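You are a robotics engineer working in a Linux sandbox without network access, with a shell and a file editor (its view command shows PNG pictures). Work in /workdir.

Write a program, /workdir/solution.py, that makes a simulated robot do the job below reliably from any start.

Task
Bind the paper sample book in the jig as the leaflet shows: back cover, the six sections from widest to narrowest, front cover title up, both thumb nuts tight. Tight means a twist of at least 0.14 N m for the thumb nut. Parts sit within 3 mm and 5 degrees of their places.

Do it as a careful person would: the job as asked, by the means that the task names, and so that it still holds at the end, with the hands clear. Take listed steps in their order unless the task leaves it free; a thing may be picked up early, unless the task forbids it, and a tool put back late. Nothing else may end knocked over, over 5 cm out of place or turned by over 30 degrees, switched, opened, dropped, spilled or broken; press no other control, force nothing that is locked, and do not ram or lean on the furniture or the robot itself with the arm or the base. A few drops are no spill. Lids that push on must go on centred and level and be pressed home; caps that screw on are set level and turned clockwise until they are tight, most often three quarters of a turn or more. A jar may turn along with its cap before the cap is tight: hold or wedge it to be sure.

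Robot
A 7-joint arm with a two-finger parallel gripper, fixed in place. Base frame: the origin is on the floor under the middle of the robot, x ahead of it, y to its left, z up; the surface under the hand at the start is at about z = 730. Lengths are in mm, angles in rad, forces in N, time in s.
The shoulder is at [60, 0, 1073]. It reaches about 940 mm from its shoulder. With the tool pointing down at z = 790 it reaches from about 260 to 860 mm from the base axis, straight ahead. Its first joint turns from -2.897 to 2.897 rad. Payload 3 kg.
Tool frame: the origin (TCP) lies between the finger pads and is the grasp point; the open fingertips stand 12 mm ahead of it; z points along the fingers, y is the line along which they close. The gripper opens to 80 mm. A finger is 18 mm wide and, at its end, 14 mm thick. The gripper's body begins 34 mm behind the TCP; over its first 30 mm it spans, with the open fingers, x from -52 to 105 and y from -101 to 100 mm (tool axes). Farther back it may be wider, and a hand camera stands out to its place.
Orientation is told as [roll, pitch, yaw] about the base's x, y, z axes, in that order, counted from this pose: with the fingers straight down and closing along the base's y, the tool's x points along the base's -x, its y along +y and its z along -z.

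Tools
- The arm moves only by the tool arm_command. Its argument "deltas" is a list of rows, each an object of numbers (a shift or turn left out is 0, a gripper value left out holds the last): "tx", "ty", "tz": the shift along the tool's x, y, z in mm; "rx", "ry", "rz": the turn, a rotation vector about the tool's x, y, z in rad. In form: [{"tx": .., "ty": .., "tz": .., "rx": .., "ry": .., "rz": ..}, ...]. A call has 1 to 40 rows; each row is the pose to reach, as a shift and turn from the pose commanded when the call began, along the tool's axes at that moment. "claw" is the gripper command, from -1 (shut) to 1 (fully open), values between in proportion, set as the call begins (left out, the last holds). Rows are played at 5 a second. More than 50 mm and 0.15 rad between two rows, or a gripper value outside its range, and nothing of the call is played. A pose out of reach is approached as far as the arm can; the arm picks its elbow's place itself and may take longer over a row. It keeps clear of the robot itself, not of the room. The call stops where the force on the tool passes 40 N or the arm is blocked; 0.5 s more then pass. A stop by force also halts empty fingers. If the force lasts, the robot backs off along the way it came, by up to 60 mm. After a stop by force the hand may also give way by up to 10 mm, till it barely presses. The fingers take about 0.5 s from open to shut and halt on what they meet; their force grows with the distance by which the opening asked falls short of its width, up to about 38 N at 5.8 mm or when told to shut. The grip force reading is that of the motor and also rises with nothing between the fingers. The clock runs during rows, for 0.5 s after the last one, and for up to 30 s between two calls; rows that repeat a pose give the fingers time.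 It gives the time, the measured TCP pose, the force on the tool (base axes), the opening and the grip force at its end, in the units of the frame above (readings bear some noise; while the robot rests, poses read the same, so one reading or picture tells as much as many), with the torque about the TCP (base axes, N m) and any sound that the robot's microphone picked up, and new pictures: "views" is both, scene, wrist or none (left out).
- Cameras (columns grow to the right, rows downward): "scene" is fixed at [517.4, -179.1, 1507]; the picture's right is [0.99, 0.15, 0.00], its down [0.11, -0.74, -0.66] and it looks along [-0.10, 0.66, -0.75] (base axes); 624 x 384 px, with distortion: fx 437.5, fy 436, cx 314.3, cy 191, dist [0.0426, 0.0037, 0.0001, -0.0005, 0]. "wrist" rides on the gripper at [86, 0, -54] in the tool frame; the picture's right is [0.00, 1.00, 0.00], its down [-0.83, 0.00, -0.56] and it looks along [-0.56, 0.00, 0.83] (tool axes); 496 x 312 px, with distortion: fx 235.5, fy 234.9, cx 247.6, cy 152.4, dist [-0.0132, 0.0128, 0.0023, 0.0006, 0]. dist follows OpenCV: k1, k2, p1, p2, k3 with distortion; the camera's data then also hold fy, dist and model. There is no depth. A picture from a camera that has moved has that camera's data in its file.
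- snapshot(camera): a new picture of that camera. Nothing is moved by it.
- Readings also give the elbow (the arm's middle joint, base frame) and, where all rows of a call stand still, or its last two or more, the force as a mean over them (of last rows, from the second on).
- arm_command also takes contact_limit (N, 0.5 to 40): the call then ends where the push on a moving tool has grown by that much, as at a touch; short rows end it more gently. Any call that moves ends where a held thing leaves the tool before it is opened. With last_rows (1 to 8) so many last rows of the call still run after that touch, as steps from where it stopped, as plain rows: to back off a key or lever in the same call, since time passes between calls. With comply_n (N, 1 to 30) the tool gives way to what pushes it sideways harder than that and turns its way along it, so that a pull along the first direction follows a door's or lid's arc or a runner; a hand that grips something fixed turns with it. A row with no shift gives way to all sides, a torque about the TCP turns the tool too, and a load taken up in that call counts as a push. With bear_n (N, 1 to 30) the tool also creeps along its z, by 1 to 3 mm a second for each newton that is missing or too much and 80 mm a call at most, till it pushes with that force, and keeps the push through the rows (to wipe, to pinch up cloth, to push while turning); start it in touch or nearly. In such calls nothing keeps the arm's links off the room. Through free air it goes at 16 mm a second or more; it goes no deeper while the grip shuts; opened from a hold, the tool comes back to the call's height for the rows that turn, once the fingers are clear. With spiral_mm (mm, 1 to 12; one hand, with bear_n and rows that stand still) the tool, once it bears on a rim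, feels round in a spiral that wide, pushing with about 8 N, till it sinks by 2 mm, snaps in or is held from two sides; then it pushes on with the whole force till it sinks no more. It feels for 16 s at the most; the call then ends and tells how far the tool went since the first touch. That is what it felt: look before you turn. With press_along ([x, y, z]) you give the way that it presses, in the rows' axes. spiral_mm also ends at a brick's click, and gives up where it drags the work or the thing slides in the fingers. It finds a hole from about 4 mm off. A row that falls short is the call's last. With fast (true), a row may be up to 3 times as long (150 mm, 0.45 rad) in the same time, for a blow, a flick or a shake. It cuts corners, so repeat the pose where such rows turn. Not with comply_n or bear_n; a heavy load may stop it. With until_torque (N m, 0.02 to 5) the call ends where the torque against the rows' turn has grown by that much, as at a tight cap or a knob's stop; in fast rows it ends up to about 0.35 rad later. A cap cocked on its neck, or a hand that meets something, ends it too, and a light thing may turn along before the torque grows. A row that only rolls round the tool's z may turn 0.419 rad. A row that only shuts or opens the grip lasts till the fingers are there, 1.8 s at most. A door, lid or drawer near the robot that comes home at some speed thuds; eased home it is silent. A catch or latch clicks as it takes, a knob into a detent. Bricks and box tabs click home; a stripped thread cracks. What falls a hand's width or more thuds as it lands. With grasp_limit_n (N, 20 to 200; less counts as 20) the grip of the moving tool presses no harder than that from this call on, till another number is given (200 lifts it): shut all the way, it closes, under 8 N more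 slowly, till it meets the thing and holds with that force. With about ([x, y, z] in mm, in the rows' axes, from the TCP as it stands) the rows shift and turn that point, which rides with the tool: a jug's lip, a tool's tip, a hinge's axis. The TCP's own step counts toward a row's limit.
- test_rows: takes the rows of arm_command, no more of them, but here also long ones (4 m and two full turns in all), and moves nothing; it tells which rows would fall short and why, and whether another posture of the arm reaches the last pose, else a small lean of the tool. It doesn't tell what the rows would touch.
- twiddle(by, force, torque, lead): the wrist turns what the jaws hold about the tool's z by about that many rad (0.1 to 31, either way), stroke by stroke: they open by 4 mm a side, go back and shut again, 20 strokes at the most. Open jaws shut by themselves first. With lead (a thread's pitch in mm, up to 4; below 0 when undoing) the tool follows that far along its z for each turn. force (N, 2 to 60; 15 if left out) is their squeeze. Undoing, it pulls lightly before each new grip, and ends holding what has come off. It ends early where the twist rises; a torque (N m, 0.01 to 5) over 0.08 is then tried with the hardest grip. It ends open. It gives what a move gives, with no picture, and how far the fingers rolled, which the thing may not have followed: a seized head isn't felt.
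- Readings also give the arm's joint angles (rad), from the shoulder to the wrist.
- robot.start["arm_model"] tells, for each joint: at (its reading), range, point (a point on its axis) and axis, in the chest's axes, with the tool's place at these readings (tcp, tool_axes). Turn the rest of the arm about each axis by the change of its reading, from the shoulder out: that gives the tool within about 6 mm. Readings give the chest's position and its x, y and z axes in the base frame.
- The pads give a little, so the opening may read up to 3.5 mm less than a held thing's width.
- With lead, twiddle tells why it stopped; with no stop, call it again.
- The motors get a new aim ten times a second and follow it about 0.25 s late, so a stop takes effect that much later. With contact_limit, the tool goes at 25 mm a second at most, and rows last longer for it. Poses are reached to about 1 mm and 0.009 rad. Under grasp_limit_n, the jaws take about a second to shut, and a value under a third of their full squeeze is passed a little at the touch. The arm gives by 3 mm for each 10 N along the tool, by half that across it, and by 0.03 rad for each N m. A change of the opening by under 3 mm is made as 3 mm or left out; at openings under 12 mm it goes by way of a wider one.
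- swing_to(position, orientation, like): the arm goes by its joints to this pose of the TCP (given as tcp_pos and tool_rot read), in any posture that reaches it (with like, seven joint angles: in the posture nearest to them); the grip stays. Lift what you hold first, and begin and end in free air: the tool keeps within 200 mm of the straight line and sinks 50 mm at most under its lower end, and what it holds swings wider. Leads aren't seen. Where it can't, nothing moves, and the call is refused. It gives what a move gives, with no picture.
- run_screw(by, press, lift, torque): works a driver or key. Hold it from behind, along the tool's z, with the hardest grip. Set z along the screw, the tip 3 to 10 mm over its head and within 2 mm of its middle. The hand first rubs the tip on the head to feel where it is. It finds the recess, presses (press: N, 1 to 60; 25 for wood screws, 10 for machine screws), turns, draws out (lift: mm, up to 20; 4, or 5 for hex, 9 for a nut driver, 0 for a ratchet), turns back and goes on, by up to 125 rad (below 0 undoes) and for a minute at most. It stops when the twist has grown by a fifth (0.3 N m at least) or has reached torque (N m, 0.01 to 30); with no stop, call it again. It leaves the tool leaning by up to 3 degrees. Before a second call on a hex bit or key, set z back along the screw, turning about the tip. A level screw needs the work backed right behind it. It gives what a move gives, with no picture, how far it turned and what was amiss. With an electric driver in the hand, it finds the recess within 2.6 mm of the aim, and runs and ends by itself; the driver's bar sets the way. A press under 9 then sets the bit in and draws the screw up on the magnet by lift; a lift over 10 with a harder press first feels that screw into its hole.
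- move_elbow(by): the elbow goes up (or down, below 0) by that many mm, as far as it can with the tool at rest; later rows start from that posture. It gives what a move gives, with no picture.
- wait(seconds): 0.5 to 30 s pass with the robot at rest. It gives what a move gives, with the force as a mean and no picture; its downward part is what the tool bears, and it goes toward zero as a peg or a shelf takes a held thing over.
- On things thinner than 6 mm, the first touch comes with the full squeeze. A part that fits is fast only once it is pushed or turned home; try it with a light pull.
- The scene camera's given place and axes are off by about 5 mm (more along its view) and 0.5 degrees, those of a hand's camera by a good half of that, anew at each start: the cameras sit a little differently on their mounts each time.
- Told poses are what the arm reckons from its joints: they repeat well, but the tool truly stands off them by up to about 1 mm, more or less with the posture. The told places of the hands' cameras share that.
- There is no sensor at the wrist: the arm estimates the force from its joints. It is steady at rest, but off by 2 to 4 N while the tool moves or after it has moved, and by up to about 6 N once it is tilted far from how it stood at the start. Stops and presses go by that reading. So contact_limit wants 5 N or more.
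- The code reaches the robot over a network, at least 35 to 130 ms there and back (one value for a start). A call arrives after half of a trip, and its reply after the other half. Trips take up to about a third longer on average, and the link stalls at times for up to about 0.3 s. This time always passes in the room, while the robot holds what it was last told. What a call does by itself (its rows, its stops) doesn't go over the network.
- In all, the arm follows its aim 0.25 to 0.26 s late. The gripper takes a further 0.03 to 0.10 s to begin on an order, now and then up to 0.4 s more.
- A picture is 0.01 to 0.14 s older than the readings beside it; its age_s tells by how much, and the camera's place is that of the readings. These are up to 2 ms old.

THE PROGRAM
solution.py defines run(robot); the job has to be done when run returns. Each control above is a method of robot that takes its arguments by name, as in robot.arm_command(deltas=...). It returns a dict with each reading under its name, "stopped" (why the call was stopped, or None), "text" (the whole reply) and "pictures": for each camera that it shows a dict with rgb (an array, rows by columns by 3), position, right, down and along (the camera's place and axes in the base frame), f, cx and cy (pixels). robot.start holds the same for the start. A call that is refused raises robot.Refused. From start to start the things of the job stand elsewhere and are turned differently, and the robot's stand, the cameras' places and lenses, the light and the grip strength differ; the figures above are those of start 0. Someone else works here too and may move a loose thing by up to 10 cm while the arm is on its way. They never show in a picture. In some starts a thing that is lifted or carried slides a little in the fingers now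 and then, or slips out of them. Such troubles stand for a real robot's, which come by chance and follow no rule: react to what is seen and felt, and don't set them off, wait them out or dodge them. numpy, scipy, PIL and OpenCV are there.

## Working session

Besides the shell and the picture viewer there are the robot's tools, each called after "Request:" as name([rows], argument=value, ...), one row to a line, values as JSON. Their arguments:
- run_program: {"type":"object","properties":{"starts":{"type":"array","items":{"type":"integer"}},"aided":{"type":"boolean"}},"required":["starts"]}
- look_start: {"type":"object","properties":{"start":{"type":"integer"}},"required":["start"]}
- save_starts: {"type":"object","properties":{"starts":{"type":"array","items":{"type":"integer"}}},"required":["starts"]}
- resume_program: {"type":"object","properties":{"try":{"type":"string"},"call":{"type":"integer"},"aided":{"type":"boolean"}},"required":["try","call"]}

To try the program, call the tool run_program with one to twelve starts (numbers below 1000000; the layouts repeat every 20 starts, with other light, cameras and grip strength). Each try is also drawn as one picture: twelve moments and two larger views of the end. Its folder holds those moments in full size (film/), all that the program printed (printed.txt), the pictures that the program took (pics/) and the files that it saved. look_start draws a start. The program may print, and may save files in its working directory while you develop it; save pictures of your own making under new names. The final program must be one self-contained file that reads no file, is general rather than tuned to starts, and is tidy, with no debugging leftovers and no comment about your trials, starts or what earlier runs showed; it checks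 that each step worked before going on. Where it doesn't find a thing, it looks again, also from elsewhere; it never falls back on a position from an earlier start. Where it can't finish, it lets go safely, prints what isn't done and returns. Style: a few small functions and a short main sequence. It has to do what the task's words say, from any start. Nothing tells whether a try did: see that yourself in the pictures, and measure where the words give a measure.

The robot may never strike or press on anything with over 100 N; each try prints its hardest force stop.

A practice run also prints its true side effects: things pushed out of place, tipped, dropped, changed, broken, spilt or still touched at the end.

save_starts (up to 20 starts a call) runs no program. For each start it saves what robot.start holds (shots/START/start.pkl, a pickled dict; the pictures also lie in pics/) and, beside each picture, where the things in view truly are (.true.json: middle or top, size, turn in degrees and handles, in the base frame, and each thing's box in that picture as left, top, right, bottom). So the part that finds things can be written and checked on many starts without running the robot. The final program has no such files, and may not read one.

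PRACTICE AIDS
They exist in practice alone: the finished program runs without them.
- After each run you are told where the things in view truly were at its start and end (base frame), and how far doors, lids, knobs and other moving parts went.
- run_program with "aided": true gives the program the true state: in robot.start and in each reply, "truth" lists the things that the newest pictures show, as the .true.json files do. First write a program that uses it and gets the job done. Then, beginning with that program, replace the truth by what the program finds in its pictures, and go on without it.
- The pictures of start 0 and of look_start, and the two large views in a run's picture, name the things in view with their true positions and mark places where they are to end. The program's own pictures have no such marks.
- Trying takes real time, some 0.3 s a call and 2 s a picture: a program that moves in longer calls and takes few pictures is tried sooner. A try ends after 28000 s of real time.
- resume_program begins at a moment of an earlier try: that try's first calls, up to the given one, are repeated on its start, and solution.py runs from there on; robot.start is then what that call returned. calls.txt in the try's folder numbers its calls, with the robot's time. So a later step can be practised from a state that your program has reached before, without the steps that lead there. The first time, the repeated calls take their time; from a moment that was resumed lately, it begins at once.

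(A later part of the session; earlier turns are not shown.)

View /workdir/runs/010_start7/film.png

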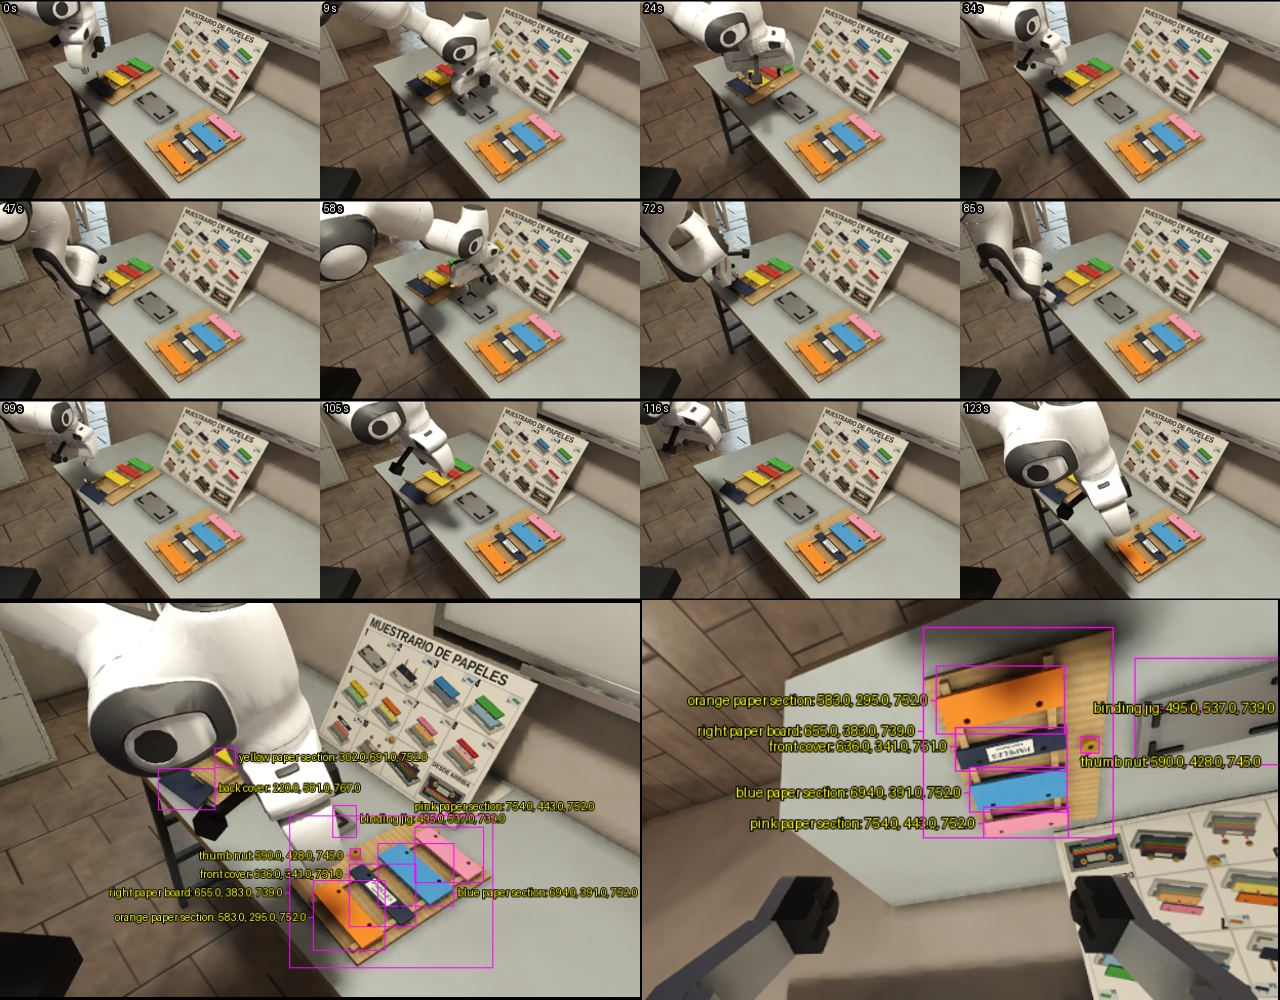

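```bash
cd /workdir/src; cat a_vision.py
```

```text
"""Binds the paper sample book: back cover, six sections, front cover, two thumb nuts.

Parts are found by colour and then measured by fitting their outlines to wrist pictures.
Poses are 4 x 4 frames with z up. A part's origin is the middle of its underside, and its y points to the spine.
"""
from dataclasses import dataclass

import cv2
import numpy as np
from numpy.linalg import inv, norm
from scipy.ndimage import gaussian_filter1d
from scipy.spatial.transform import Rotation

TABLE, BOARD_TOP, JIG_FLOOR, RAIL_TOP = 730.0, 739.0, 744.0, 749.0
POST_X, POST_Y, POST_TIP = 40.0, 20.0, 53.0
SPINE_TO_HOLE = 9.0
LEAFLET_LEAN = 0.49

SHOULDER = np.array([60.0, 0.0, 0.0])
REACH = 786.0  # from the shoulder's axis, with the hand upright
TRAVEL_Z = 835.0  # held parts pass over the posts
FINGERTIP = 12.0
FINGER_ROOM = 24.0
TORQUE = 0.25
TRIES = 8

# how far a guessed pose may be off, along and about its own axes
LYING = [2.5, 2.5, 0.6, 0.003, 0.003, 0.03]
STANDING = [1.2, 1.2, 0.2, 0.001, 0.001, 0.01]
IN_HAND = [3.0, 1.0, 1.5, 0.01, 0.05, 0.015]

# hue, half its range, least and most saturation, least and most brightness
COLOURS = {
    "blue": (203, 15, 0.33, 2, 0.18, 2),
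    "green": (110, 32, 0.33, 2, 0.1, 2),
    "yellow": (53, 13, 0.52, 2, 0.15, 2),
    "orange": (27, 14, 0.58, 2, 0.2, 2),
    "pink": (342, 27, 0.13, 0.58, 0.25, 2),
    "red": (3, 12, 0.56, 2, 0.15, 2),
    "navy": (230, 35, 0.08, 2, -1, 0.6),
    "brass": (40, 18, 0.56, 2, 0.12, 2),
}
# where the leaflet shows each colour: across from its middle, and up from its foot
LEAFLET_PRINTS = {"blue": (53, 235), "green": (151, 235), "yellow": (-148, 150), "orange": (-47, 150),
                  "pink": (53, 151), "red": (154, 152), "navy": (-48, 224)}


class Setback(Exception):
    """A step went wrong and may be tried again."""


class Unfinished(Exception):
    """The job can't go on."""


# Geometry

def pose(x=0.0, y=0.0, z=0.0, yaw=0.0):
    c, s = np.cos(yaw), np.sin(yaw)
    return np.array([[c, -s, 0, x], [s, c, 0, y], [0, 0, 1, z], [0, 0, 0, 1.0]])


def nudge(step):
    """The motion given by a shift and a rotation vector."""
    motion = pose(*step[:3])
    motion[:3, :3] = cv2.Rodrigues(np.array(step[3:], float))[0]
    return motion


def step_to(start, end):
    motion = inv(start) @ end
    return np.r_[motion[:3, 3], Rotation.from_matrix(motion[:3, :3]).as_rotvec()]


def pitch(angle):
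    return nudge([0, 0, 0, 0, angle, 0])


def up(frame, height):
    return pose(z=height) @ frame


def carry(frame, points):
    return points @ frame[:3, :3].T + frame[:3, 3]


def wrap(angle):
    return (angle + np.pi) % (2 * np.pi) - np.pi


def heading(frame):
    return np.arctan2(-frame[0, 1], frame[1, 1])


def levelled(frame, z):
    return pose(*frame[:2, 3], z, heading(frame))


def polar(frame):
    """Distance and bearing from the shoulder's axis."""
    x, y, _ = frame[:3, 3] - SHOULDER
    return np.hypot(x, y), np.arctan2(y, x)


def facing(radius, bearing, z):
    return pose(*SHOULDER[:2], z, bearing) @ pose(radius)


def twist(hand):
    """How far the last joint is from the middle of its range."""
    return wrap(heading(hand) - polar(hand)[1] - np.pi / 4)


def box(x0, x1, y0, y1, z0, z1):
    return np.array([(x, y, z) for x in (x0, x1) for y in (y0, y1) for z in (z0, z1)], float)


def lathe(x, y, *rings, sides=24):
    a = np.linspace(0, 2 * np.pi, sides, endpoint=False)
    return np.vstack([np.c_[x + r * np.cos(a), y + r * np.sin(a), np.full(sides, z)] for r, z in rings])


# The things

@dataclass(eq=False)
class Feature:
    """Convex solids whose joint outline shows in pictures; a hole has the colour on its outside."""
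    solids: list
    colour: str
    hole: bool = False
    weight: float = 1.0


@dataclass(eq=False)
class Part:
    name: str
    colour: str
    length: float
    width: float
    height: float
    features: list

    @property
    def body(self):
        return box(-self.length / 2, self.length / 2, -self.width / 2, self.width / 2, 0, self.height)


def plate(name, colour, length, width, height):
    holes = [lathe(x, width / 2 - SPINE_TO_HOLE, (3.65, height)) for x in (-POST_X, POST_X)]
    part = Part(name, colour, length, width, height, [])
    part.features = [Feature([part.body], colour), Feature(holes, colour, True, 2)]
    return part


def posts(above, places=((-POST_X, POST_Y), (POST_X, POST_Y))):
    rods = [lathe(x, y, (3, above), (3, POST_TIP - 1.2), (2, POST_TIP), sides=12) for x, y in places]
    return Part("posts", "brass", 6, 6, POST_TIP, [Feature(rods, "brass")])


BACK = plate("back cover", "navy", 134, 58, 4)
BACK.features[1] = posts(BACK.height).features[0]
FRONT = plate("front cover", "navy", 134, 32, 4)
FRONT.features.append(Feature([box(-28.5, 28.5, -11.4, 11.4, 4, 4)], "navy", True))
SECTIONS = [plate(f"{colour} section", colour, 130, 56 - 4 * i, 6)
            for i, colour in enumerate(("blue", "green", "yellow", "orange", "pink", "red"))]
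LAYERS = [BACK, *SECTIONS, FRONT]
NUT = Part("thumb nut", "brass", 20, 20, 13, [
    Feature([lathe(0, 0, (9.7, 2.5), (9.7, 13))], "brass"), Feature([lathe(0, 0, (3.2, 13))], "brass", True)])
JIG = Part("jig", "dark", 170, 94, 4, [Feature(
    [bar * (sx, sy, 1) for sx in (1, -1) for sy in (1, -1)
     for bar in (box(35.3, 74.55, 29.7, 36.4, 0, 4), box(67.8, 74.55, 12.25, 36.4, 0, 4))], "dark")])


def place_of(part):
    """A layer's pose in the book."""
    level = sum(layer.height for layer in LAYERS[:LAYERS.index(part)])
    return pose(0, (BACK.width - part.width) / 2, level)


def on_leaflet(across, upward):
    return across, upward * np.sin(LEAFLET_LEAN), upward * np.cos(LEAFLET_LEAN)


# Seeing

def ramp(value, soft):
    return np.clip(0.5 + value / soft, 0, 1)


def sample(image, pixels, how=cv2.INTER_LINEAR):
    pixels = pixels.astype(np.float32)
    return cv2.remap(image, pixels[..., 0], pixels[..., 1], how)


class View:
    """A picture with its camera's frame; `hidden` lists solids that block the sight."""

    def __init__(self, picture, mount=np.eye(4), hidden=()):
        self.picture, self.mount, self.hidden = picture, mount, list(hidden)
        self.rgb = picture["rgb"].astype(np.float32)
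        self.told = pose(*picture["position"])
        self.told[:3, :3] = np.array([picture[k] for k in ("right", "down", "along")]).T
        self.frame = self.told @ mount
        self.free = np.zeros(self.rgb.shape[:2], np.float32)
        self.free[3:-3, 3:-3] = 1
        for solid in hidden:
            cv2.fillConvexPoly(self.free, cv2.convexHull(self.project(solid).astype(np.int32)), 0)
        self.maps = {}

    def without(self, solids):
        return View(self.picture, self.mount, self.hidden + list(solids))

    def project(self, points, frame=None):
        frame, lens = self.frame if frame is None else frame, self.picture
        local = (points - frame[:3, 3]) @ frame[:3, :3]
        x, y = np.moveaxis(np.clip(local[..., :2] / np.maximum(local[..., 2:], 1), -30, 30), -1, 0)
        k1, k2, p1, p2, k3 = lens.get("dist", np.zeros(5))
        r2 = np.minimum(x * x + y * y, 2)
        gain = 1 + r2 * (k1 + r2 * (k2 + r2 * k3))
        bent = np.stack([x * gain + 2 * p1 * x * y + p2 * (r2 + 2 * x * x),
                         y * gain + 2 * p2 * x * y + p1 * (r2 + 2 * y * y)], -1)
        return bent * (lens["f"], lens.get("fy", lens["f"])) + (lens["cx"], lens["cy"])

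    def likeness(self, colour):
        """How well each pixel matches a colour, from 0 to 1."""
        if colour not in self.maps:
            smooth = cv2.GaussianBlur(self.rgb, (0, 0), 1.0 if colour == "navy" else 0.5)
            hue, sat, val = cv2.split(cv2.cvtColor(smooth / 255, cv2.COLOR_RGB2HSV))
            if colour == "dark":
                like = ramp(0.6 - val / (cv2.dilate(val, np.ones((15, 15))) + 0.02), 0.4)
            else:
                middle, span, s0, s1, v0, v1 = COLOURS[colour]
                like = (ramp(span - abs((hue - middle + 180) % 360 - 180), 8) * ramp(sat - s0, 0.16)
                        * ramp(s1 - sat, 0.16) * ramp(val - v0, 0.1) * ramp(v1 - val, 0.1))
            self.maps[colour] = like
        return self.maps[colour]


def find_leaflet(view, ahead):
    """Matches the leaflet's coloured prints near the frame `ahead`. Returns a score and the middle of its foot."""
    blurred = {c: cv2.GaussianBlur(view.likeness(c) * view.free, (0, 0), 2) for c in LEAFLET_PRINTS}
    best = 0.0, ahead
    for reach, cell, swing in ((300, 8, 0.8), (16, 2, 0.06)):
        middle, steps = best[1], np.arange(-reach, reach + 1, cell)
        grid = np.dstack([*np.meshgrid(steps, steps), np.zeros((len(steps), len(steps)))])
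        for yaw in np.linspace(-swing, swing, 33):
            frame = middle @ pose(yaw=yaw)
            score = np.mean([sample(blurred[c], view.project(carry(frame, grid + on_leaflet(u + k, h - k / 4))))
                             for c, (u, h) in LEAFLET_PRINTS.items() for k in (-20, 0, 20)], 0)
            i = np.unravel_index(score.argmax(), score.shape)
            best = max(best, (score[i], frame @ pose(*grid[i])), key=lambda match: match[0])
    return best


def template(part, yaw, cell):
    """Weights that reward the part's colour on its top face and punish it round about."""
    reach = int((np.hypot(part.length, part.width) / 2 + 10) / cell)
    u, v = np.meshgrid(*[np.arange(-reach, reach + 1) * cell] * 2)
    x, y = abs(u * np.cos(yaw) + v * np.sin(yaw)), abs(v * np.cos(yaw) - u * np.sin(yaw))
    beyond = np.maximum(x - part.length / 2, y - part.width / 2)
    if part is NUT:
        beyond = np.hypot(x, y) - part.width / 2
    inside, around = beyond < 0, (beyond > 2) & (beyond < 10)
    if part is FRONT:
        label = (x < 28) & (y < 11)
        inside, around = inside & ~label, around | label
    if part is JIG:
        inside = (x > 35) & (x < 74) & (y > 12) & (y < 36.5) & ((x > 67.5) | (y > 29.5))
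        around = (beyond < -3) & ~inside
    return (inside / inside.sum() - around / around.sum()).astype(np.float32)


def candidates(view, part, middle, reach, z, count):
    """The best matches of a part lying flat at height z, within `reach` of `middle`: (score, pose)."""
    cell = 1.5 if part is NUT else 2.5
    steps = np.arange(-reach - part.length / 2 - 12, reach + part.length / 2 + 12, cell)
    x, y = np.meshgrid(middle[0, 3] + steps, middle[1, 3] + steps)
    pixels = view.project(np.dstack([x, y, np.full_like(x, z + part.height)]))
    like = sample(view.likeness(part.colour) * view.free, pixels)
    yaws = [0.0] if part is NUT else np.linspace(0, np.pi, 45, endpoint=False)
    scores = np.array([cv2.filter2D(like, -1, template(part, yaw, cell), borderType=cv2.BORDER_CONSTANT)
                       for yaw in yaws])
    best = np.where(np.hypot(x - middle[0, 3], y - middle[1, 3]) <= reach, scores.max(0), -1)
    found = []
    while len(found) < count and best.max() > 0.2:
        i = np.unravel_index(best.argmax(), best.shape)
        found.append((best[i], pose(x[i], y[i], z, yaws[scores[:, i[0], i[1]].argmax()])))
        best[np.hypot(x - x[i], y - y[i]) < part.length / 2 + 5] = -1
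    return found


def outline(view, part, where):
    """Points on the visible outline (part's frame), their normals in the picture and their features."""
    points, normals, owners = [], [], []
    for index, feature in enumerate(part.features):
        corners = [view.project(carry(where, solid)).astype(np.float32) for solid in feature.solids]
        hulls = [cv2.convexHull(c, returnPoints=False)[:, 0] for c in corners]
        filled = np.zeros_like(view.free)
        for pixels, hull in zip(corners, hulls):
            cv2.fillConvexPoly(filled, np.round(pixels[hull] * 16).astype(np.int32), 1, shift=4)
        for solid, pixels, hull in zip(feature.solids, corners, hulls):
            for a, b in zip(hull, np.roll(hull, -1)):
                run = pixels[b] - pixels[a]
                size = max(float(np.hypot(*run)), 1e-3)
                count = int(np.clip(size / 3.5, 1, 150))
                along = (np.arange(count)[:, None] + 0.5) / count
                on_edge = solid[a] + along * (solid[b] - solid[a])
                normal = np.array([run[1], -run[0]]) / size
                spots = view.project(carry(where, on_edge))[None]
                seen = (sample(view.free, spots) > 0.99) & (sample(filled, spots + 2.5 * normal) < 0.5)
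                points += list(on_edge[seen[0]])
                normals += [-normal if feature.hole else normal] * seen.sum()
                owners += [index] * seen.sum()
    return np.reshape(points, (-1, 3)), np.reshape(normals, (-1, 2)), np.array(owners, int)


def edge_profiles(view, part, pixels, normals, owners, offsets):
    """Along each normal: the size of the colour step, and how much it looks like the part's edge."""
    spots = pixels[:, None] + offsets[:, None] * normals[:, None]
    sideways = (normals[:, ::-1] * (1, -1))[:, None]
    colours = np.mean([sample(view.rgb, spots + k * sideways, cv2.INTER_CUBIC) for k in (-0.8, 0, 0.8)], 0)
    step = norm(gaussian_filter1d(colours, 2.5, axis=1, order=1), axis=2) * 4
    trust = step / (step + 2 + 0.04 * colours.max(2))
    for index, feature in enumerate(part.features):
        own = owners == index
        if own.any():
            inner = sample(view.likeness(feature.colour), spots[own] - 2 * normals[own, None])
            outer = sample(view.likeness(feature.colour), spots[own] + 2 * normals[own, None])
            trust[own] *= (0.3 + 0.7 * inner) * (1 - 0.4 * outer)
    return step, trust


class Evidence:
    """What one view shows along the outline of a part at a supposed pose."""

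    def __init__(self, view, part, where, reach):
        points, normals, self.owners = outline(view, part, where)
        self.pixels = view.project(carry(where, points))
        self.offsets = np.arange(-reach - 2, reach + 2.01, 0.25)
        self.weights = np.array([feature.weight for feature in part.features])[self.owners]
        sizes = [0.1] * 3 + [0.001] * 3
        tiny = [nudge(step) for step in np.diag(sizes)]
        moved = [view.project(carry(where @ t, points)) for t in tiny]
        moved += [view.project(carry(where, points), view.frame @ t) for t in tiny]
        self.slopes = ((np.array(moved) - self.pixels) * normals).sum(2).T / (sizes * 2)
        self.step = self.trust = np.zeros((0, len(self.offsets)))
        if len(points):
            self.step, self.trust = edge_profiles(view, part, self.pixels, normals, self.owners, self.offsets)
        self.trust[:, 1:-1] *= (self.step[:, 1:-1] >= self.step[:, :-2]) & (self.step[:, 1:-1] > self.step[:, 2:])
        self.trust[:, abs(self.offsets) > reach] = 0

    def agreement(self, trials, blur):
        """For each trial motion of the part, the edge strength that its outline would lie on."""
        strength = gaussian_filter1d(self.trust, 4 * blur, axis=1) * 10 * blur
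        cells = np.clip((trials @ self.slopes[:, :6].T - self.offsets[0]) * 4 + 0.5, 0, len(self.offsets) - 1)
        return strength[np.arange(len(strength)), cells.astype(int)] @ self.weights

    def nearest(self, spread):
        """The offset of the most likely edge on each normal, and the trust in it."""
        i = np.clip((self.trust * np.exp(-0.5 * (self.offsets / spread) ** 2)).argmax(1), 1, len(self.offsets) - 2)
        rows = np.arange(len(i))
        a, b, c = (self.step[rows, i + k] for k in (-1, 0, 1))
        fine = np.clip(0.5 * (a - c) / np.minimum(a - 2 * b + c, -1e-6), -0.5, 0.5)
        return self.offsets[i] + 0.25 * fine, self.trust[rows, i]


def coarse_fit(part, where, views, slack):
    """Tries many poses within the slack and returns the one whose outline lies best on edges."""
    evidence = [Evidence(view, part, where, 16) for view in views]
    noise = np.random.default_rng(0).normal(size=(2500, 6)) * slack
    noise[0] = 0
    best = np.zeros(6)
    for spread, blur in ((1, 1.6), (0.4, 1.0), (0.15, 0.7)):
        trials = best + spread * noise
        merit = sum(e.agreement(trials, blur) for e in evidence)
        best = trials[(merit - 1.5 * ((trials / slack) ** 2).sum(1)).argmax()]
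    return best


def fit(part, guess, views, slack, mount_slack=None):
    """Fits a part's outline to the views. Returns its pose and the share of each feature that agrees.

    `slack` is how far the guess may be off along and about its own axes. With `mount_slack`
    the camera's seat on the hand is fitted too, and the views are corrected.
    """
    slack = np.array(slack, float)
    spare = len(part.features)
    prior = 1 / np.r_[slack, [1e-6] * 6 if mount_slack is None else mount_slack, [0.3] * spare] ** 2
    state = np.r_[coarse_fit(part, guess, views, slack), np.zeros(6 + spare)]
    seats = [view.frame for view in views]
    for spread in (2.0, 1.3, 1.0, 0.8) if mount_slack is None else (8, 6, 4, 3, 2, 1.3, 1.0, 0.8):
        evidence = [Evidence(view, part, guess @ nudge(state[:6]), np.ceil(2 * spread)) for view in views]
        owners = np.concatenate([e.owners for e in evidence])
        offsets, trust = np.concatenate([e.nearest(spread) for e in evidence], 1)
        slopes = np.c_[np.vstack([e.slopes for e in evidence]), np.eye(spare)[owners]]
        weights = trust * np.concatenate([e.weights for e in evidence])
        change, misses = np.zeros_like(state), offsets - state[12:][owners]
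        for _ in range(6):
            w = 2 * weights / (1 + ((misses - slopes @ change) / (0.5 * spread)) ** 2)
            change = np.linalg.solve(slopes.T * w @ slopes + np.diag(prior), slopes.T @ (w * misses) - prior * state)
        state += change
        for view, seat in zip(views, seats):
            view.frame = seat @ nudge(state[6:12])
    agrees = (abs(misses - slopes @ change) < 0.8) & (trust > 0.2)
    support = [agrees[owners == i].sum() / max((owners == i).sum(), 12) for i in range(spare)]
    return guess @ nudge(state[:6]), np.array(support)


def recognise(view, part, middle, reach, levels):
    """The pose of a part near `middle`, lying flat at one of the levels, that the view bears out; or None."""
    matches = [(0.5, None)]
    for _, guess in candidates(view, part, middle, reach, levels[0], 2):
        ray = up(guess, part.height)[:3, 3] - view.frame[:3, 3]
        for z in levels:
            for turn in (0,) if part in (JIG, NUT) else (0, np.pi):
                start = pose(*ray * (z - levels[0]) / ray[2]) @ guess @ pose(yaw=turn)
                where, support = fit(part, start, [view], LYING)
                matches.append((support.prod() ** (1 / len(support)), where))
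    return max(matches, key=lambda match: match[0])[1]


def confirm(part, guess, view, slack):
    """The pose of a part that should be at about `guess`."""
    where, support = fit(part, guess, [view], slack)
    if support.min() < 0.3 or support.mean() < 0.5:
        raise Setback(f"the {part.name} can't be seen where it should be")
    return where
```

```bash
cd /workdir/src; cat b_job.py; cat c_debug.py; cat make.sh
```

```text
# Moving

def path(start, goal, step):
    """Poses along a straight line; the hand turns the way that its last joint allows."""
    turn = twist(goal) - twist(start) + wrap(polar(goal)[1] - polar(start)[1])
    first, last = (step_to(pose(), frame @ pose(yaw=-heading(frame))) for frame in (start, goal))
    change = last - first
    count = int(max(norm(change[:3]) / step, (abs(turn) + norm(change[3:])) / 0.13)) + 1
    return [nudge(first + change * t) @ pose(yaw=heading(start) + turn * t) for t in np.arange(1, count + 1) / count]


def misfit(frame, goal):
    """The larger of the sideways errors at two points as far apart as the posts."""
    error = step_to(frame, goal)
    return np.hypot(error[0], abs(error[1]) + POST_X * abs(error[5]))


class Arm:
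    """Moves the hand, whose frame has z up and x pointing from the camera to the fingers."""
    TO_TOOL = np.array([-1, 1, -1, -1, 1, -1])

    def __init__(self, robot):
        self.robot = robot
        self.mount = self.aim = pose()
        self.held = self.grip = None
        self.read(robot.start, 1)

    def read(self, reply, trust):
        """Takes in a reply, and draws the pose thought to be commanded towards the measured one."""
        self.hand = pose(*reply["tcp_pos"])
        self.hand[:3, :3] = Rotation.from_euler("xyz", reply["tool_rot"]).as_matrix()
        self.opening = reply["gripper_width"]
        self.aim = self.aim @ nudge(step_to(self.aim, self.hand) * (1 if reply["stopped"] else trust))
        if self.held and self.opening < self.held.width - 5:
            lost, self.held = self.held, None
            raise Setback(f"the {lost.name} slipped out of the fingers")
        return reply["stopped"]

    def play(self, frames, **options):
        rows = [dict(zip(("tx", "ty", "tz", "rx", "ry", "rz"), (step_to(self.aim, frame) * self.TO_TOOL).tolist()))
                for frame in frames]
        reply = self.robot.arm_command(deltas=rows, **options)
        self.aim = frames[-1]
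        return self.read(reply, 0.6)

    def move(self, goal, step=40.0, **options):
        """Goes straight to the goal. Returns why it was stopped, if it was."""
        frames = path(self.aim, goal, step)
        for i in range(0, len(frames), 20):
            stopped = self.play(frames[i:i + 20], **options)
            if stopped:
                return stopped
        return None

    def settle(self, goal, tolerance=2.0, step=40.0):
        """Goes to the goal through free air and corrects what is left over."""
        for _ in range(6):
            if self.move(goal, step):
                raise Setback("the hand was stopped on its way")
            if misfit(self.hand, goal) < tolerance and abs(self.hand[2, 3] - goal[2, 3]) < 2 * tolerance:
                return
        if norm(step_to(self.hand, goal)[:3]) > 5:
            raise Setback("a place is out of reach")

    def travel(self, goal):
        if self.aim[2, 3] < TRAVEL_Z - 5:
            self.move(up(self.aim, TRAVEL_Z - self.aim[2, 3]), 20)
        if goal[2, 3] < TRAVEL_Z:
            self.settle(up(goal, TRAVEL_Z - goal[2, 3]), 5)
        self.settle(goal)

    def lower(self, depth, step=0.8):
        """Goes down until the hand meets something. Returns how much of the depth is left."""
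        bottom = self.hand[2, 3] - depth
        for _ in range(5):
            left = self.hand[2, 3] - bottom
            if not self.move(up(self.aim, -left), step, contact_limit=6) or self.hand[2, 3] - bottom > left - 0.7:
                break
        return self.hand[2, 3] - bottom

    def open(self, width):
        self.held = None
        if abs(self.opening - width) > 1:
            self.play([self.aim] * 2, claw=float(np.clip(width / 40 - 1, -1, 1)))

    def close_on(self, part, where):
        self.play([self.aim] * 2, claw=-1.0, grasp_limit_n=25)
        if abs(self.opening - part.width) > 4:
            raise Setback(f"the fingers missed the {part.name}")
        self.held, self.grip = part, inv(self.hand) @ where

    def look(self):
        gap = self.opening / 2
        finger = np.vstack([box(-10, 10, gap - 1.5, gap + 15, -13, 12), box(-12, 12, gap + 6, gap + 27, 30, 36)])
        picture = self.robot.snapshot(camera="wrist")["pictures"]["wrist"]
        return View(picture, self.mount, [carry(self.hand, finger * (1, side, 1)) for side in (1, -1)])


# The job

def grasp_pose(part, where):
    """The hand on a part: across its middle, fingertips just under a plate or just over a nut's foot."""
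    return where @ pose(z=FINGERTIP + (2.5 if part is NUT else -part.height / 3), yaw=np.pi)


def covers(part, where, points):
    return (abs(carry(inv(where), points)[:, :2]) < (part.length / 2, part.width / 2)).all(1).any()


class Bench:
    """Knows where things are, and takes them."""
    HAND = np.vstack([box(-32, 52, -101, 101, 34, 64), box(-105, -60, -25, 25, 34, 80)])

    def __init__(self, arm):
        self.arm = arm
        self.views = [View(arm.robot.start["pictures"]["scene"])]
        eye = self.views[0].frame
        self.middle = pose(*eye[:3, 3] + eye[:3, 2] * (TABLE - eye[2, 3]) / eye[2, 2])
        self.leaflet = None
        self.last_seen = {}
        self.loose = list(LAYERS)

    def overview(self, swing=0.0):
        """Looks over the table from high up, with both cameras, and notes where the leaflet stands."""
        radius, bearing = polar(self.middle)
        self.arm.open(80)
        self.arm.travel(facing(np.clip(radius - 170, 350, 560), bearing + swing, TABLE + 280) @ pitch(-0.25))
        self.views = [self.arm.look(), View(self.arm.robot.snapshot(camera="scene")["pictures"]["scene"])]
        for view in self.views:
            score, foot = find_leaflet(view, facing(radius + 180, bearing, TABLE) @ pose(yaw=-np.pi / 2))
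            if score > 0.35:
                self.leaflet = foot
                break

    def allows(self, hand):
        """Whether the hand can be there without stretching the arm or touching the leaflet."""
        if self.leaflet is not None:
            x, y, z = carry(inv(self.leaflet) @ hand, self.HAND).T
            if x.min() < 230 and x.max() > -230 and (y - z * np.tan(LEAFLET_LEAN)).max() > -15:
                return False
        return polar(hand)[0] <= REACH

    def hints(self, part, z):
        """Places where the part may be: where it was, then what overviews from several sides show."""
        if part in self.last_seen:
            yield self.last_seen[part]
        for swing in (None, 0.0, 0.45, -0.45):
            if swing is not None:
                self.overview(swing)
            found = [match for view in self.views for match in candidates(view, part, self.middle, 520, z, 4)]
            for _, where in sorted(found, key=lambda match: -match[0]):
                in_front = self.leaflet is None or (inv(self.leaflet) @ where)[1, 3] < 0
                if in_front and 330 < polar(where)[0] < 930:
                    yield where

    def glance(self, where):
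        radius, bearing = polar(where)
        self.arm.open(80)
        self.arm.travel(facing(min(radius - 60, 760), bearing, TABLE + 160))
        return self.arm.look()

    def find(self, part, hidden=()):
        """Searches for a part. Returns its pose and the view that shows it."""
        levels = {JIG: [JIG_FLOOR], NUT: [BOARD_TOP, TABLE]}.get(part, [RAIL_TOP, BOARD_TOP, TABLE])
        visited = []
        for hint in self.hints(part, levels[0]):
            if all(norm(hint[:2, 3] - other[:2, 3]) > 40 for other in visited[-4:]):
                visited.append(hint)
                view = self.glance(hint).without(hidden)
                where = recognise(view, part, hint, 130, levels)
                if where is not None:
                    self.last_seen[part] = where
                    return where, view
        raise Unfinished(f"the {part.name} can't be found")

    def make_room(self, part, where, view, least=None):
        """Draws a part nearer, by `least` or until the hand can take it, after whatever lies in its way.

        Returns whether anything was moved.
        """
        quarters = np.round(wrap(polar(where)[1] + np.pi - heading(where)) / (np.pi / 2))
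        homeward = levelled(where, where[2, 3]) @ pose(yaw=quarters * np.pi / 2)
        shifted = [pose(*homeward[:3, 0] * distance) for distance in range(0, 160, 2)]
        fingers = carry(where, np.array([(x, y, 0) for x in (-10, 10) for y in np.linspace(-1, 1, 9)])
                        * (1, part.width / 2 + FINGER_ROOM, 0))
        others = [(other, recognise(view, other, where, 170, [RAIL_TOP])) for other in self.loose if other is not part]
        others = [(other, there) for other, there in others if there is not None]
        ahead = [(other, there) for other, there in others if (inv(homeward) @ there)[0, 3] > 0]
        behind = [(other, there) for other, there in others if (inv(homeward) @ there)[0, 3] <= 0]
        if least is None:
            least = 2 * next((i for i, shift in enumerate(shifted) if self.allows(shift @ grasp_pose(part, where))
                              and not any(covers(*other, carry(shift, fingers)) for other in behind)), 0)
            least += 5 * (least > 0)
        swept = np.vstack([carry(shift, fingers) for shift in shifted[:least // 2 + 1]])
        blocking = [other for other in ahead if covers(*other, swept)]
        if blocking:
            other, there = min(blocking, key=lambda other: (inv(homeward) @ other[1])[0, 3])
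            needed = 2 * next((i for i, shift in enumerate(shifted) if not covers(other, shift @ there, swept)), 0)
            self.last_seen[other] = there
            self.make_room(other, *self.find(other), needed + 3)
        if least:
            self.draw(part, where, homeward, least)
        return bool(least or blocking)

    def draw(self, part, where, homeward, distance):
        """Slides a part towards the robot under the fingertips of the leaning hand, which reaches farther."""
        _, _, depth, breadth = 0, 0, *np.ptp(carry(inv(homeward) @ where, part.body), axis=0)[:2]
        hand = homeward @ pose(max(depth / 2 - 12, 0), 0, part.height) @ pitch(0.6) @ pose(-9, 0, FINGERTIP)
        self.arm.open(np.clip(breadth - 80, 0, 50))
        self.arm.travel(up(hand, 45))
        if misfit(confirm(part, where, self.arm.look(), LYING), where) > 6:
            raise Setback(f"the {part.name} has moved")
        self.arm.settle(up(hand, 6), step=15)
        if abs(self.arm.lower(11) - 5) > 3:
            raise Setback(f"the fingertips missed the {part.name}")
        down = -self.arm.aim[2, :3] * Arm.TO_TOOL[:3]
        shift = pose(*homeward[:3, 0] * distance)
        self.arm.move(shift @ self.arm.aim, 6, bear_n=7, press_along=down.tolist())
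        self.arm.move(up(self.arm.aim, 20), 10)
        self.last_seen[part] = shift @ where

    def take(self, part, target, hidden=(), turn=0.0):
        """Picks a part up so that the hand can set it on the target. Returns where it lay."""
        for _ in range(4):
            where, view = self.find(part, hidden)
            if part is NUT:
                where = pose(*where[:3, 3], polar(where)[1] - np.pi / 2 + turn)
            if not self.make_room(part, where, view):
                break
        ways = [pose(), pose(yaw=np.pi)]
        way = min(ways, key=lambda way: max(abs(twist(grasp_pose(part, f) @ way)) for f in (where, target)))
        self.arm.travel(up(grasp_pose(part, where) @ way, 60))
        self.arm.open(part.width + 12)
        where = confirm(part, where, self.arm.look(), LYING[:5] + [0.001] if part is NUT else LYING)
        self.arm.settle(up(grasp_pose(part, levelled(where, where[2, 3])) @ way, 14), 0.8, 20)
        if self.arm.lower(14, 2) > 4.5:
            raise Setback(f"the fingers can't get down beside the {part.name}")
        self.arm.close_on(part, where)
        return where


class Book:
    """The jig and what has been put into it."""

    def __init__(self, arm, bench):
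        self.arm, self.bench = arm, bench
        self.jig = None
        self.seat = pose()  # the back cover's play in the jig
        self.layers, self.nuts = [], []
        self.source = None

    def calibrate(self):
        """Finds the jig, and the wrist camera's true seat from views of it all round."""
        jig, view = self.bench.find(JIG)
        views = [view]
        for yaw in (-np.pi / 2, np.pi / 2, np.pi):
            self.arm.travel(facing(*polar(jig), TRAVEL_Z) @ pose(yaw=yaw) @ pose(10))
            views.append(self.arm.look())
        jig, support = fit(JIG, jig, views, [3, 3, 0.2, 0.002, 0.002, 0.03], [4, 4, 4, 0.006, 0.006, 0.006])
        if support[0] < 0.8:
            raise Setback("the views of the jig don't agree")
        self.arm.mount = inv(view.told) @ view.frame
        self.bench.middle = levelled(jig, TABLE)
        self.jig = min((levelled(jig, JIG_FLOOR) @ pose(yaw=yaw) for yaw in (0, np.pi)),
                       key=lambda jig: abs(wrap(twist(grasp_pose(BACK, jig)) - 0.4)))

    def stack(self, layers):
        return [carry(self.jig @ place_of(layer) @ np.diag([1.02, 1.04, 1, 1]), layer.body) for layer in layers]

    def look(self, layers):
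        """Measures the jig from above, following it if it has been moved. Returns the view."""
        for _ in range(3):
            self.arm.travel(self.jig @ pose(-10, 10, 105, np.pi))
            self.arm.open(80)
            view = self.arm.look()
            try:
                self.jig = levelled(confirm(JIG, self.jig, view.without(self.stack(layers)), STANDING), JIG_FLOOR)
                return view
            except Setback:
                self.bench.last_seen[JIG] = self.jig
                found = levelled(self.bench.find(JIG)[0], JIG_FLOOR)
                self.jig = found @ pose(yaw=np.pi * np.round(wrap(heading(self.jig) - heading(found)) / np.pi))
        raise Unfinished("the jig can't be measured")

    def holds(self, part):
        """Whether the layer lies in its place. If so, the posts are measured anew."""
        view = self.look(self.layers + [part])
        place = self.jig @ place_of(part)
        try:
            where = confirm(part, place, view, [1.2, 1.2, 1, 0.01, 0.01, 0.01]) if part is BACK else confirm(
                Part(part.name, part.colour, 0, 0, 0, part.features[:1] + part.features[2:]), place, view,
                [1.2, 1.2, 1, 0.01, 0.01, 0.01])
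            rods = confirm(posts(place[2, 3] - JIG_FLOOR + part.height), self.jig, view, STANDING)
        except Setback:
            return False
        if norm(step_to(place, where)[:3]) > 2.8:
            return False
        self.seat = inv(self.jig) @ levelled(rods, JIG_FLOOR)
        return True

    def align(self, landmark, where, offset):
        """Brings the held part to an offset from a landmark, measuring both in the same pictures."""
        arm, part = self.arm, self.arm.held
        for _ in range(5):
            view = arm.look()
            held = confirm(part, arm.hand @ arm.grip, view, IN_HAND[:5] + [0.001] if part is NUT else IN_HAND)
            arm.grip = inv(arm.hand) @ held
            blocked = self.stack(self.layers if landmark is JIG else [])
            blocked += [carry(held, solid) for feature in part.features for solid in feature.solids]
            where = levelled(confirm(landmark, where, view.without(blocked), STANDING), where[2, 3])
            if misfit(held, where @ offset) < 0.5 and abs(step_to(held, where @ offset)[2]) < 1.5:
                break
            arm.settle(where @ offset @ inv(arm.grip), 0.35, 10)
        return where

    def lay(self, part):
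        """Threads a layer on the posts, or sets the back cover between the stops."""
        arm = self.arm
        place = self.seat @ place_of(part)
        self.source = self.bench.take(part, self.jig @ place)
        entry = (JIG.height if part is BACK else POST_TIP) - place[2, 3]
        arm.travel(self.jig @ up(place, entry + 15) @ inv(arm.grip))
        for _ in range(3):
            self.jig = self.align(JIG, self.jig, up(place, entry + 3))
            sink = min(7.0, entry - 2)
            if arm.lower(3 + sink) < sink - 1.5 and self.kept_grip():
                break
            arm.settle(self.jig @ up(place, entry + 10) @ inv(arm.grip), step=5)
        else:
            raise Setback(f"the {part.name} won't go in")
        gap = min(arm.hand[2, 3] - FINGERTIP, (arm.hand @ arm.grip)[2, 3]) - JIG_FLOOR - place[2, 3]
        if gap > 4:
            gap = arm.lower(gap - 3, 3) + 3
        if gap > 1 and arm.lower(gap - 0.5, 0.5) > 3:
            raise Setback(f"the {part.name} sticks on the posts")
        arm.open(part.width + 8)

    def kept_grip(self):
        """Whether the held part is still where it was in the fingers, not pushed up or tipped by a post."""
        arm = self.arm
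        expected = arm.hand @ arm.grip
        change = step_to(expected, fit(arm.held, expected, [arm.look()], IN_HAND)[0])
        arm.grip = arm.grip @ nudge(change)
        return change[2] + POST_X * abs(change[4]) < 3

    def add(self, part):
        for _ in range(TRIES):
            self.attempt(self.lay, part)
            if self.holds(part):
                self.layers.append(part)
                self.bench.loose.remove(part)
                return
        raise Unfinished(f"the {part.name} isn't in its place")

    def start_nut(self, x, turn):
        """Sets a nut on the tip of a post."""
        arm = self.arm
        post = self.jig @ self.seat @ pose(x, POST_Y)
        self.bench.last_seen.pop(NUT, None)
        fastened = [carry(self.jig @ pose(other, POST_Y, 44), NUT.body) for other in self.nuts]
        self.source = self.bench.take(NUT, post, fastened + self.stack(self.layers), turn)
        over = pose(z=POST_TIP)
        arm.travel(post @ up(over, 15) @ inv(arm.grip))
        for _ in range(3):
            post = self.align(posts(44, [(0, 0)]), post, up(over, 3))
            if 1 < arm.lower(3 + 7, 0.5) < 5.2:
                return self.tighten(post)
            arm.settle(post @ up(over, 10) @ inv(arm.grip), step=5)
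        raise Setback("the nut won't go on its post")

    def tighten(self, post):
        arm = self.arm
        arm.held = None
        for _ in range(7):
            stopped = arm.read(arm.robot.twiddle(by=12, force=15, torque=TORQUE, lead=1), 1)
            if stopped and "torque" in stopped:
                return True
            arm.settle(pose(*post[:2, 3], max(arm.hand[2, 3], JIG_FLOOR + 44 + FINGERTIP + 2), heading(arm.hand)), 0.6)
        raise Setback("the nut doesn't come tight")

    def fasten(self, x):
        for attempt in range(TRIES):
            tight = self.attempt(self.start_nut, x, attempt * np.pi / 3)
            view = self.look(self.layers)
            place = self.jig @ self.seat @ pose(x, POST_Y, 44)
            where, support = fit(NUT, place, [view], [0.5, 0.5, 2, 0.001, 0.001, 0.001])
            if tight and support.mean() > 0.5 and norm(step_to(place, where)[:3]) < 2:
                self.nuts.append(x)
                return
        raise Unfinished("a thumb nut isn't tight")

    def attempt(self, step, *arguments):
        """Runs a step. After a setback, the hand puts back what it holds and lets go."""
        try:
            return step(*arguments)
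        except Setback as setback:
            print(f"Setback: {setback}")
            self.let_go()
            return None

    def let_go(self):
        arm = self.arm
        try:
            if arm.held:
                arm.travel(up(self.source, 12) @ inv(arm.grip))
                arm.lower(12)
        except Setback as setback:
            print(f"Setback: {setback}")
        arm.open(min(80, max(arm.opening + 8, 20)))


def run(robot):
    arm = Arm(robot)
    bench = Bench(arm)
    book = Book(arm, bench)
    try:
        bench.overview()
        book.calibrate()
        bench.overview()
        for part in LAYERS:
            book.add(part)
        for x in (-POST_X, POST_X):
            book.fasten(x)
        print("The book is bound.")
    except (Unfinished, Setback, robot.Refused) as reason:
        print(f"Not done: {reason}")
        book.let_go()
    arm.move(up(arm.aim, max(0, TABLE + 200 - arm.aim[2, 3])))


# ---- development hooks ----
import sys, pickle
sys.path.insert(0,'/workdir/dev')
import dbg
from dbg import p6
np.set_printoptions(precision=2,suppress=True,linewidth=200)
_M=sys.modules.get(__name__)
_F=open('trace.txt','w'); _S={'n':0,'t':0,'arm':None,'pic':0}; _LOG=[]
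def _tr(*a): print(f"[{_S['n']} {_S['t']:.0f}s]",*a,file=_F,flush=True)
class _R:
    def __init__(s,r): s.r=r; s.start=r.start; s.Refused=r.Refused
    def __getattr__(s,k):
        f=getattr(s.r,k)
        def g(**kw):
            r=f(**kw); _S['n']+=1; _S['t']=r.get('time',_S['t']) or _S['t']
            if r.get('stopped'): _tr('STOP',k,r['stopped'][:110],r.get('tcp_pos'),r.get('force'),r.get('gripper_width'))
            extra={a:b for a,b in r.items() if a not in ('stopped','text','time','tcp_pos','tool_rot','force','wrist_torque','gripper_width','grip_force','joint angles','elbow','chest position','chest axes','pictures','truth') and not a.startswith('joints allow')}
            if extra: _tr('EXTRA',k,extra)
            return r
        return g
_look=Arm.look
def _look2(s):
    v=_look(s); v.picture['n']=_S['n']
    pickle.dump((_S['n'],v.picture,s.hand,s.opening,s.mount,s.held and s.held.name,s.grip),open('views.pkl','ab')); return v
Arm.look=_look2
_fit=fit; _Q=[0]
def fit(part,guess,views,slack,mount_slack=None):
    w,s=_fit(part,guess,views,slack,mount_slack)
    if not _Q[0]:
        d=step_to(guess,w); _tr('  fit',part.name,p6(w),'d',np.r_[d[:3],np.degrees(d[3:])],s)
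        pickle.dump((views[0].picture.get('n'),part.name,guess,w,s,views[0].hidden),open('fits.pkl','ab'))
    return w,s
_rec=recognise
def recognise(view,part,middle,reach,levels):
    _Q[0]+=1; w=_rec(view,part,middle,reach,levels); _Q[0]-=1
    if w is not None or reach<150: _tr('  recognise',part.name,w is not None and p6(w))
    return w
def _wrap(cls,name,show=lambda s,r:''):
    f=getattr(cls,name)
    def g(s,*a,**k):
        args=[x.name if isinstance(x,Part) else round(x,1) for x in a if isinstance(x,(Part,int,float))]
        if name not in ('lower','close_on'): _tr(name,*args)
        try: r=f(s,*a,**k)
        except Setback as e: _tr('  !! in',name,e); raise
        if show(s,r): _tr('  ->',name,*args,show(s,r))
        return r
    setattr(cls,name,g)
_wrap(Arm,'lower',lambda s,r:f'left {r:.1f} z {s.hand[2,3]:.1f}'); _wrap(Arm,'close_on',lambda s,r:f'{s.opening} {p6(s.grip)}')
_wrap(Bench,'overview',lambda s,r:s.leaflet is not None and p6(s.leaflet))
for _n in ('find','draw','take'): _wrap(Bench,_n)
_wrap(Book,'calibrate',lambda s,r:p6(s.arm.mount)); _wrap(Book,'holds',lambda s,r:f'{r} seat {p6(s.seat)}'); _wrap(Book,'align',lambda s,r:'grip '+p6(s.arm.grip))
for _n in ('lay','fasten','let_go'): _wrap(Book,_n)
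_run=run
def run(robot): _run(_R(robot))
#!/bin/sh
cd /workdir/src
if [ "$1" = final ]; then cat a_vision.py b_job.py > ../solution.py; else cat a_vision.py b_job.py c_debug.py $1 > ../solution.py; fi
python3 -m py_compile ../solution.py && wc -l ../solution.py
```

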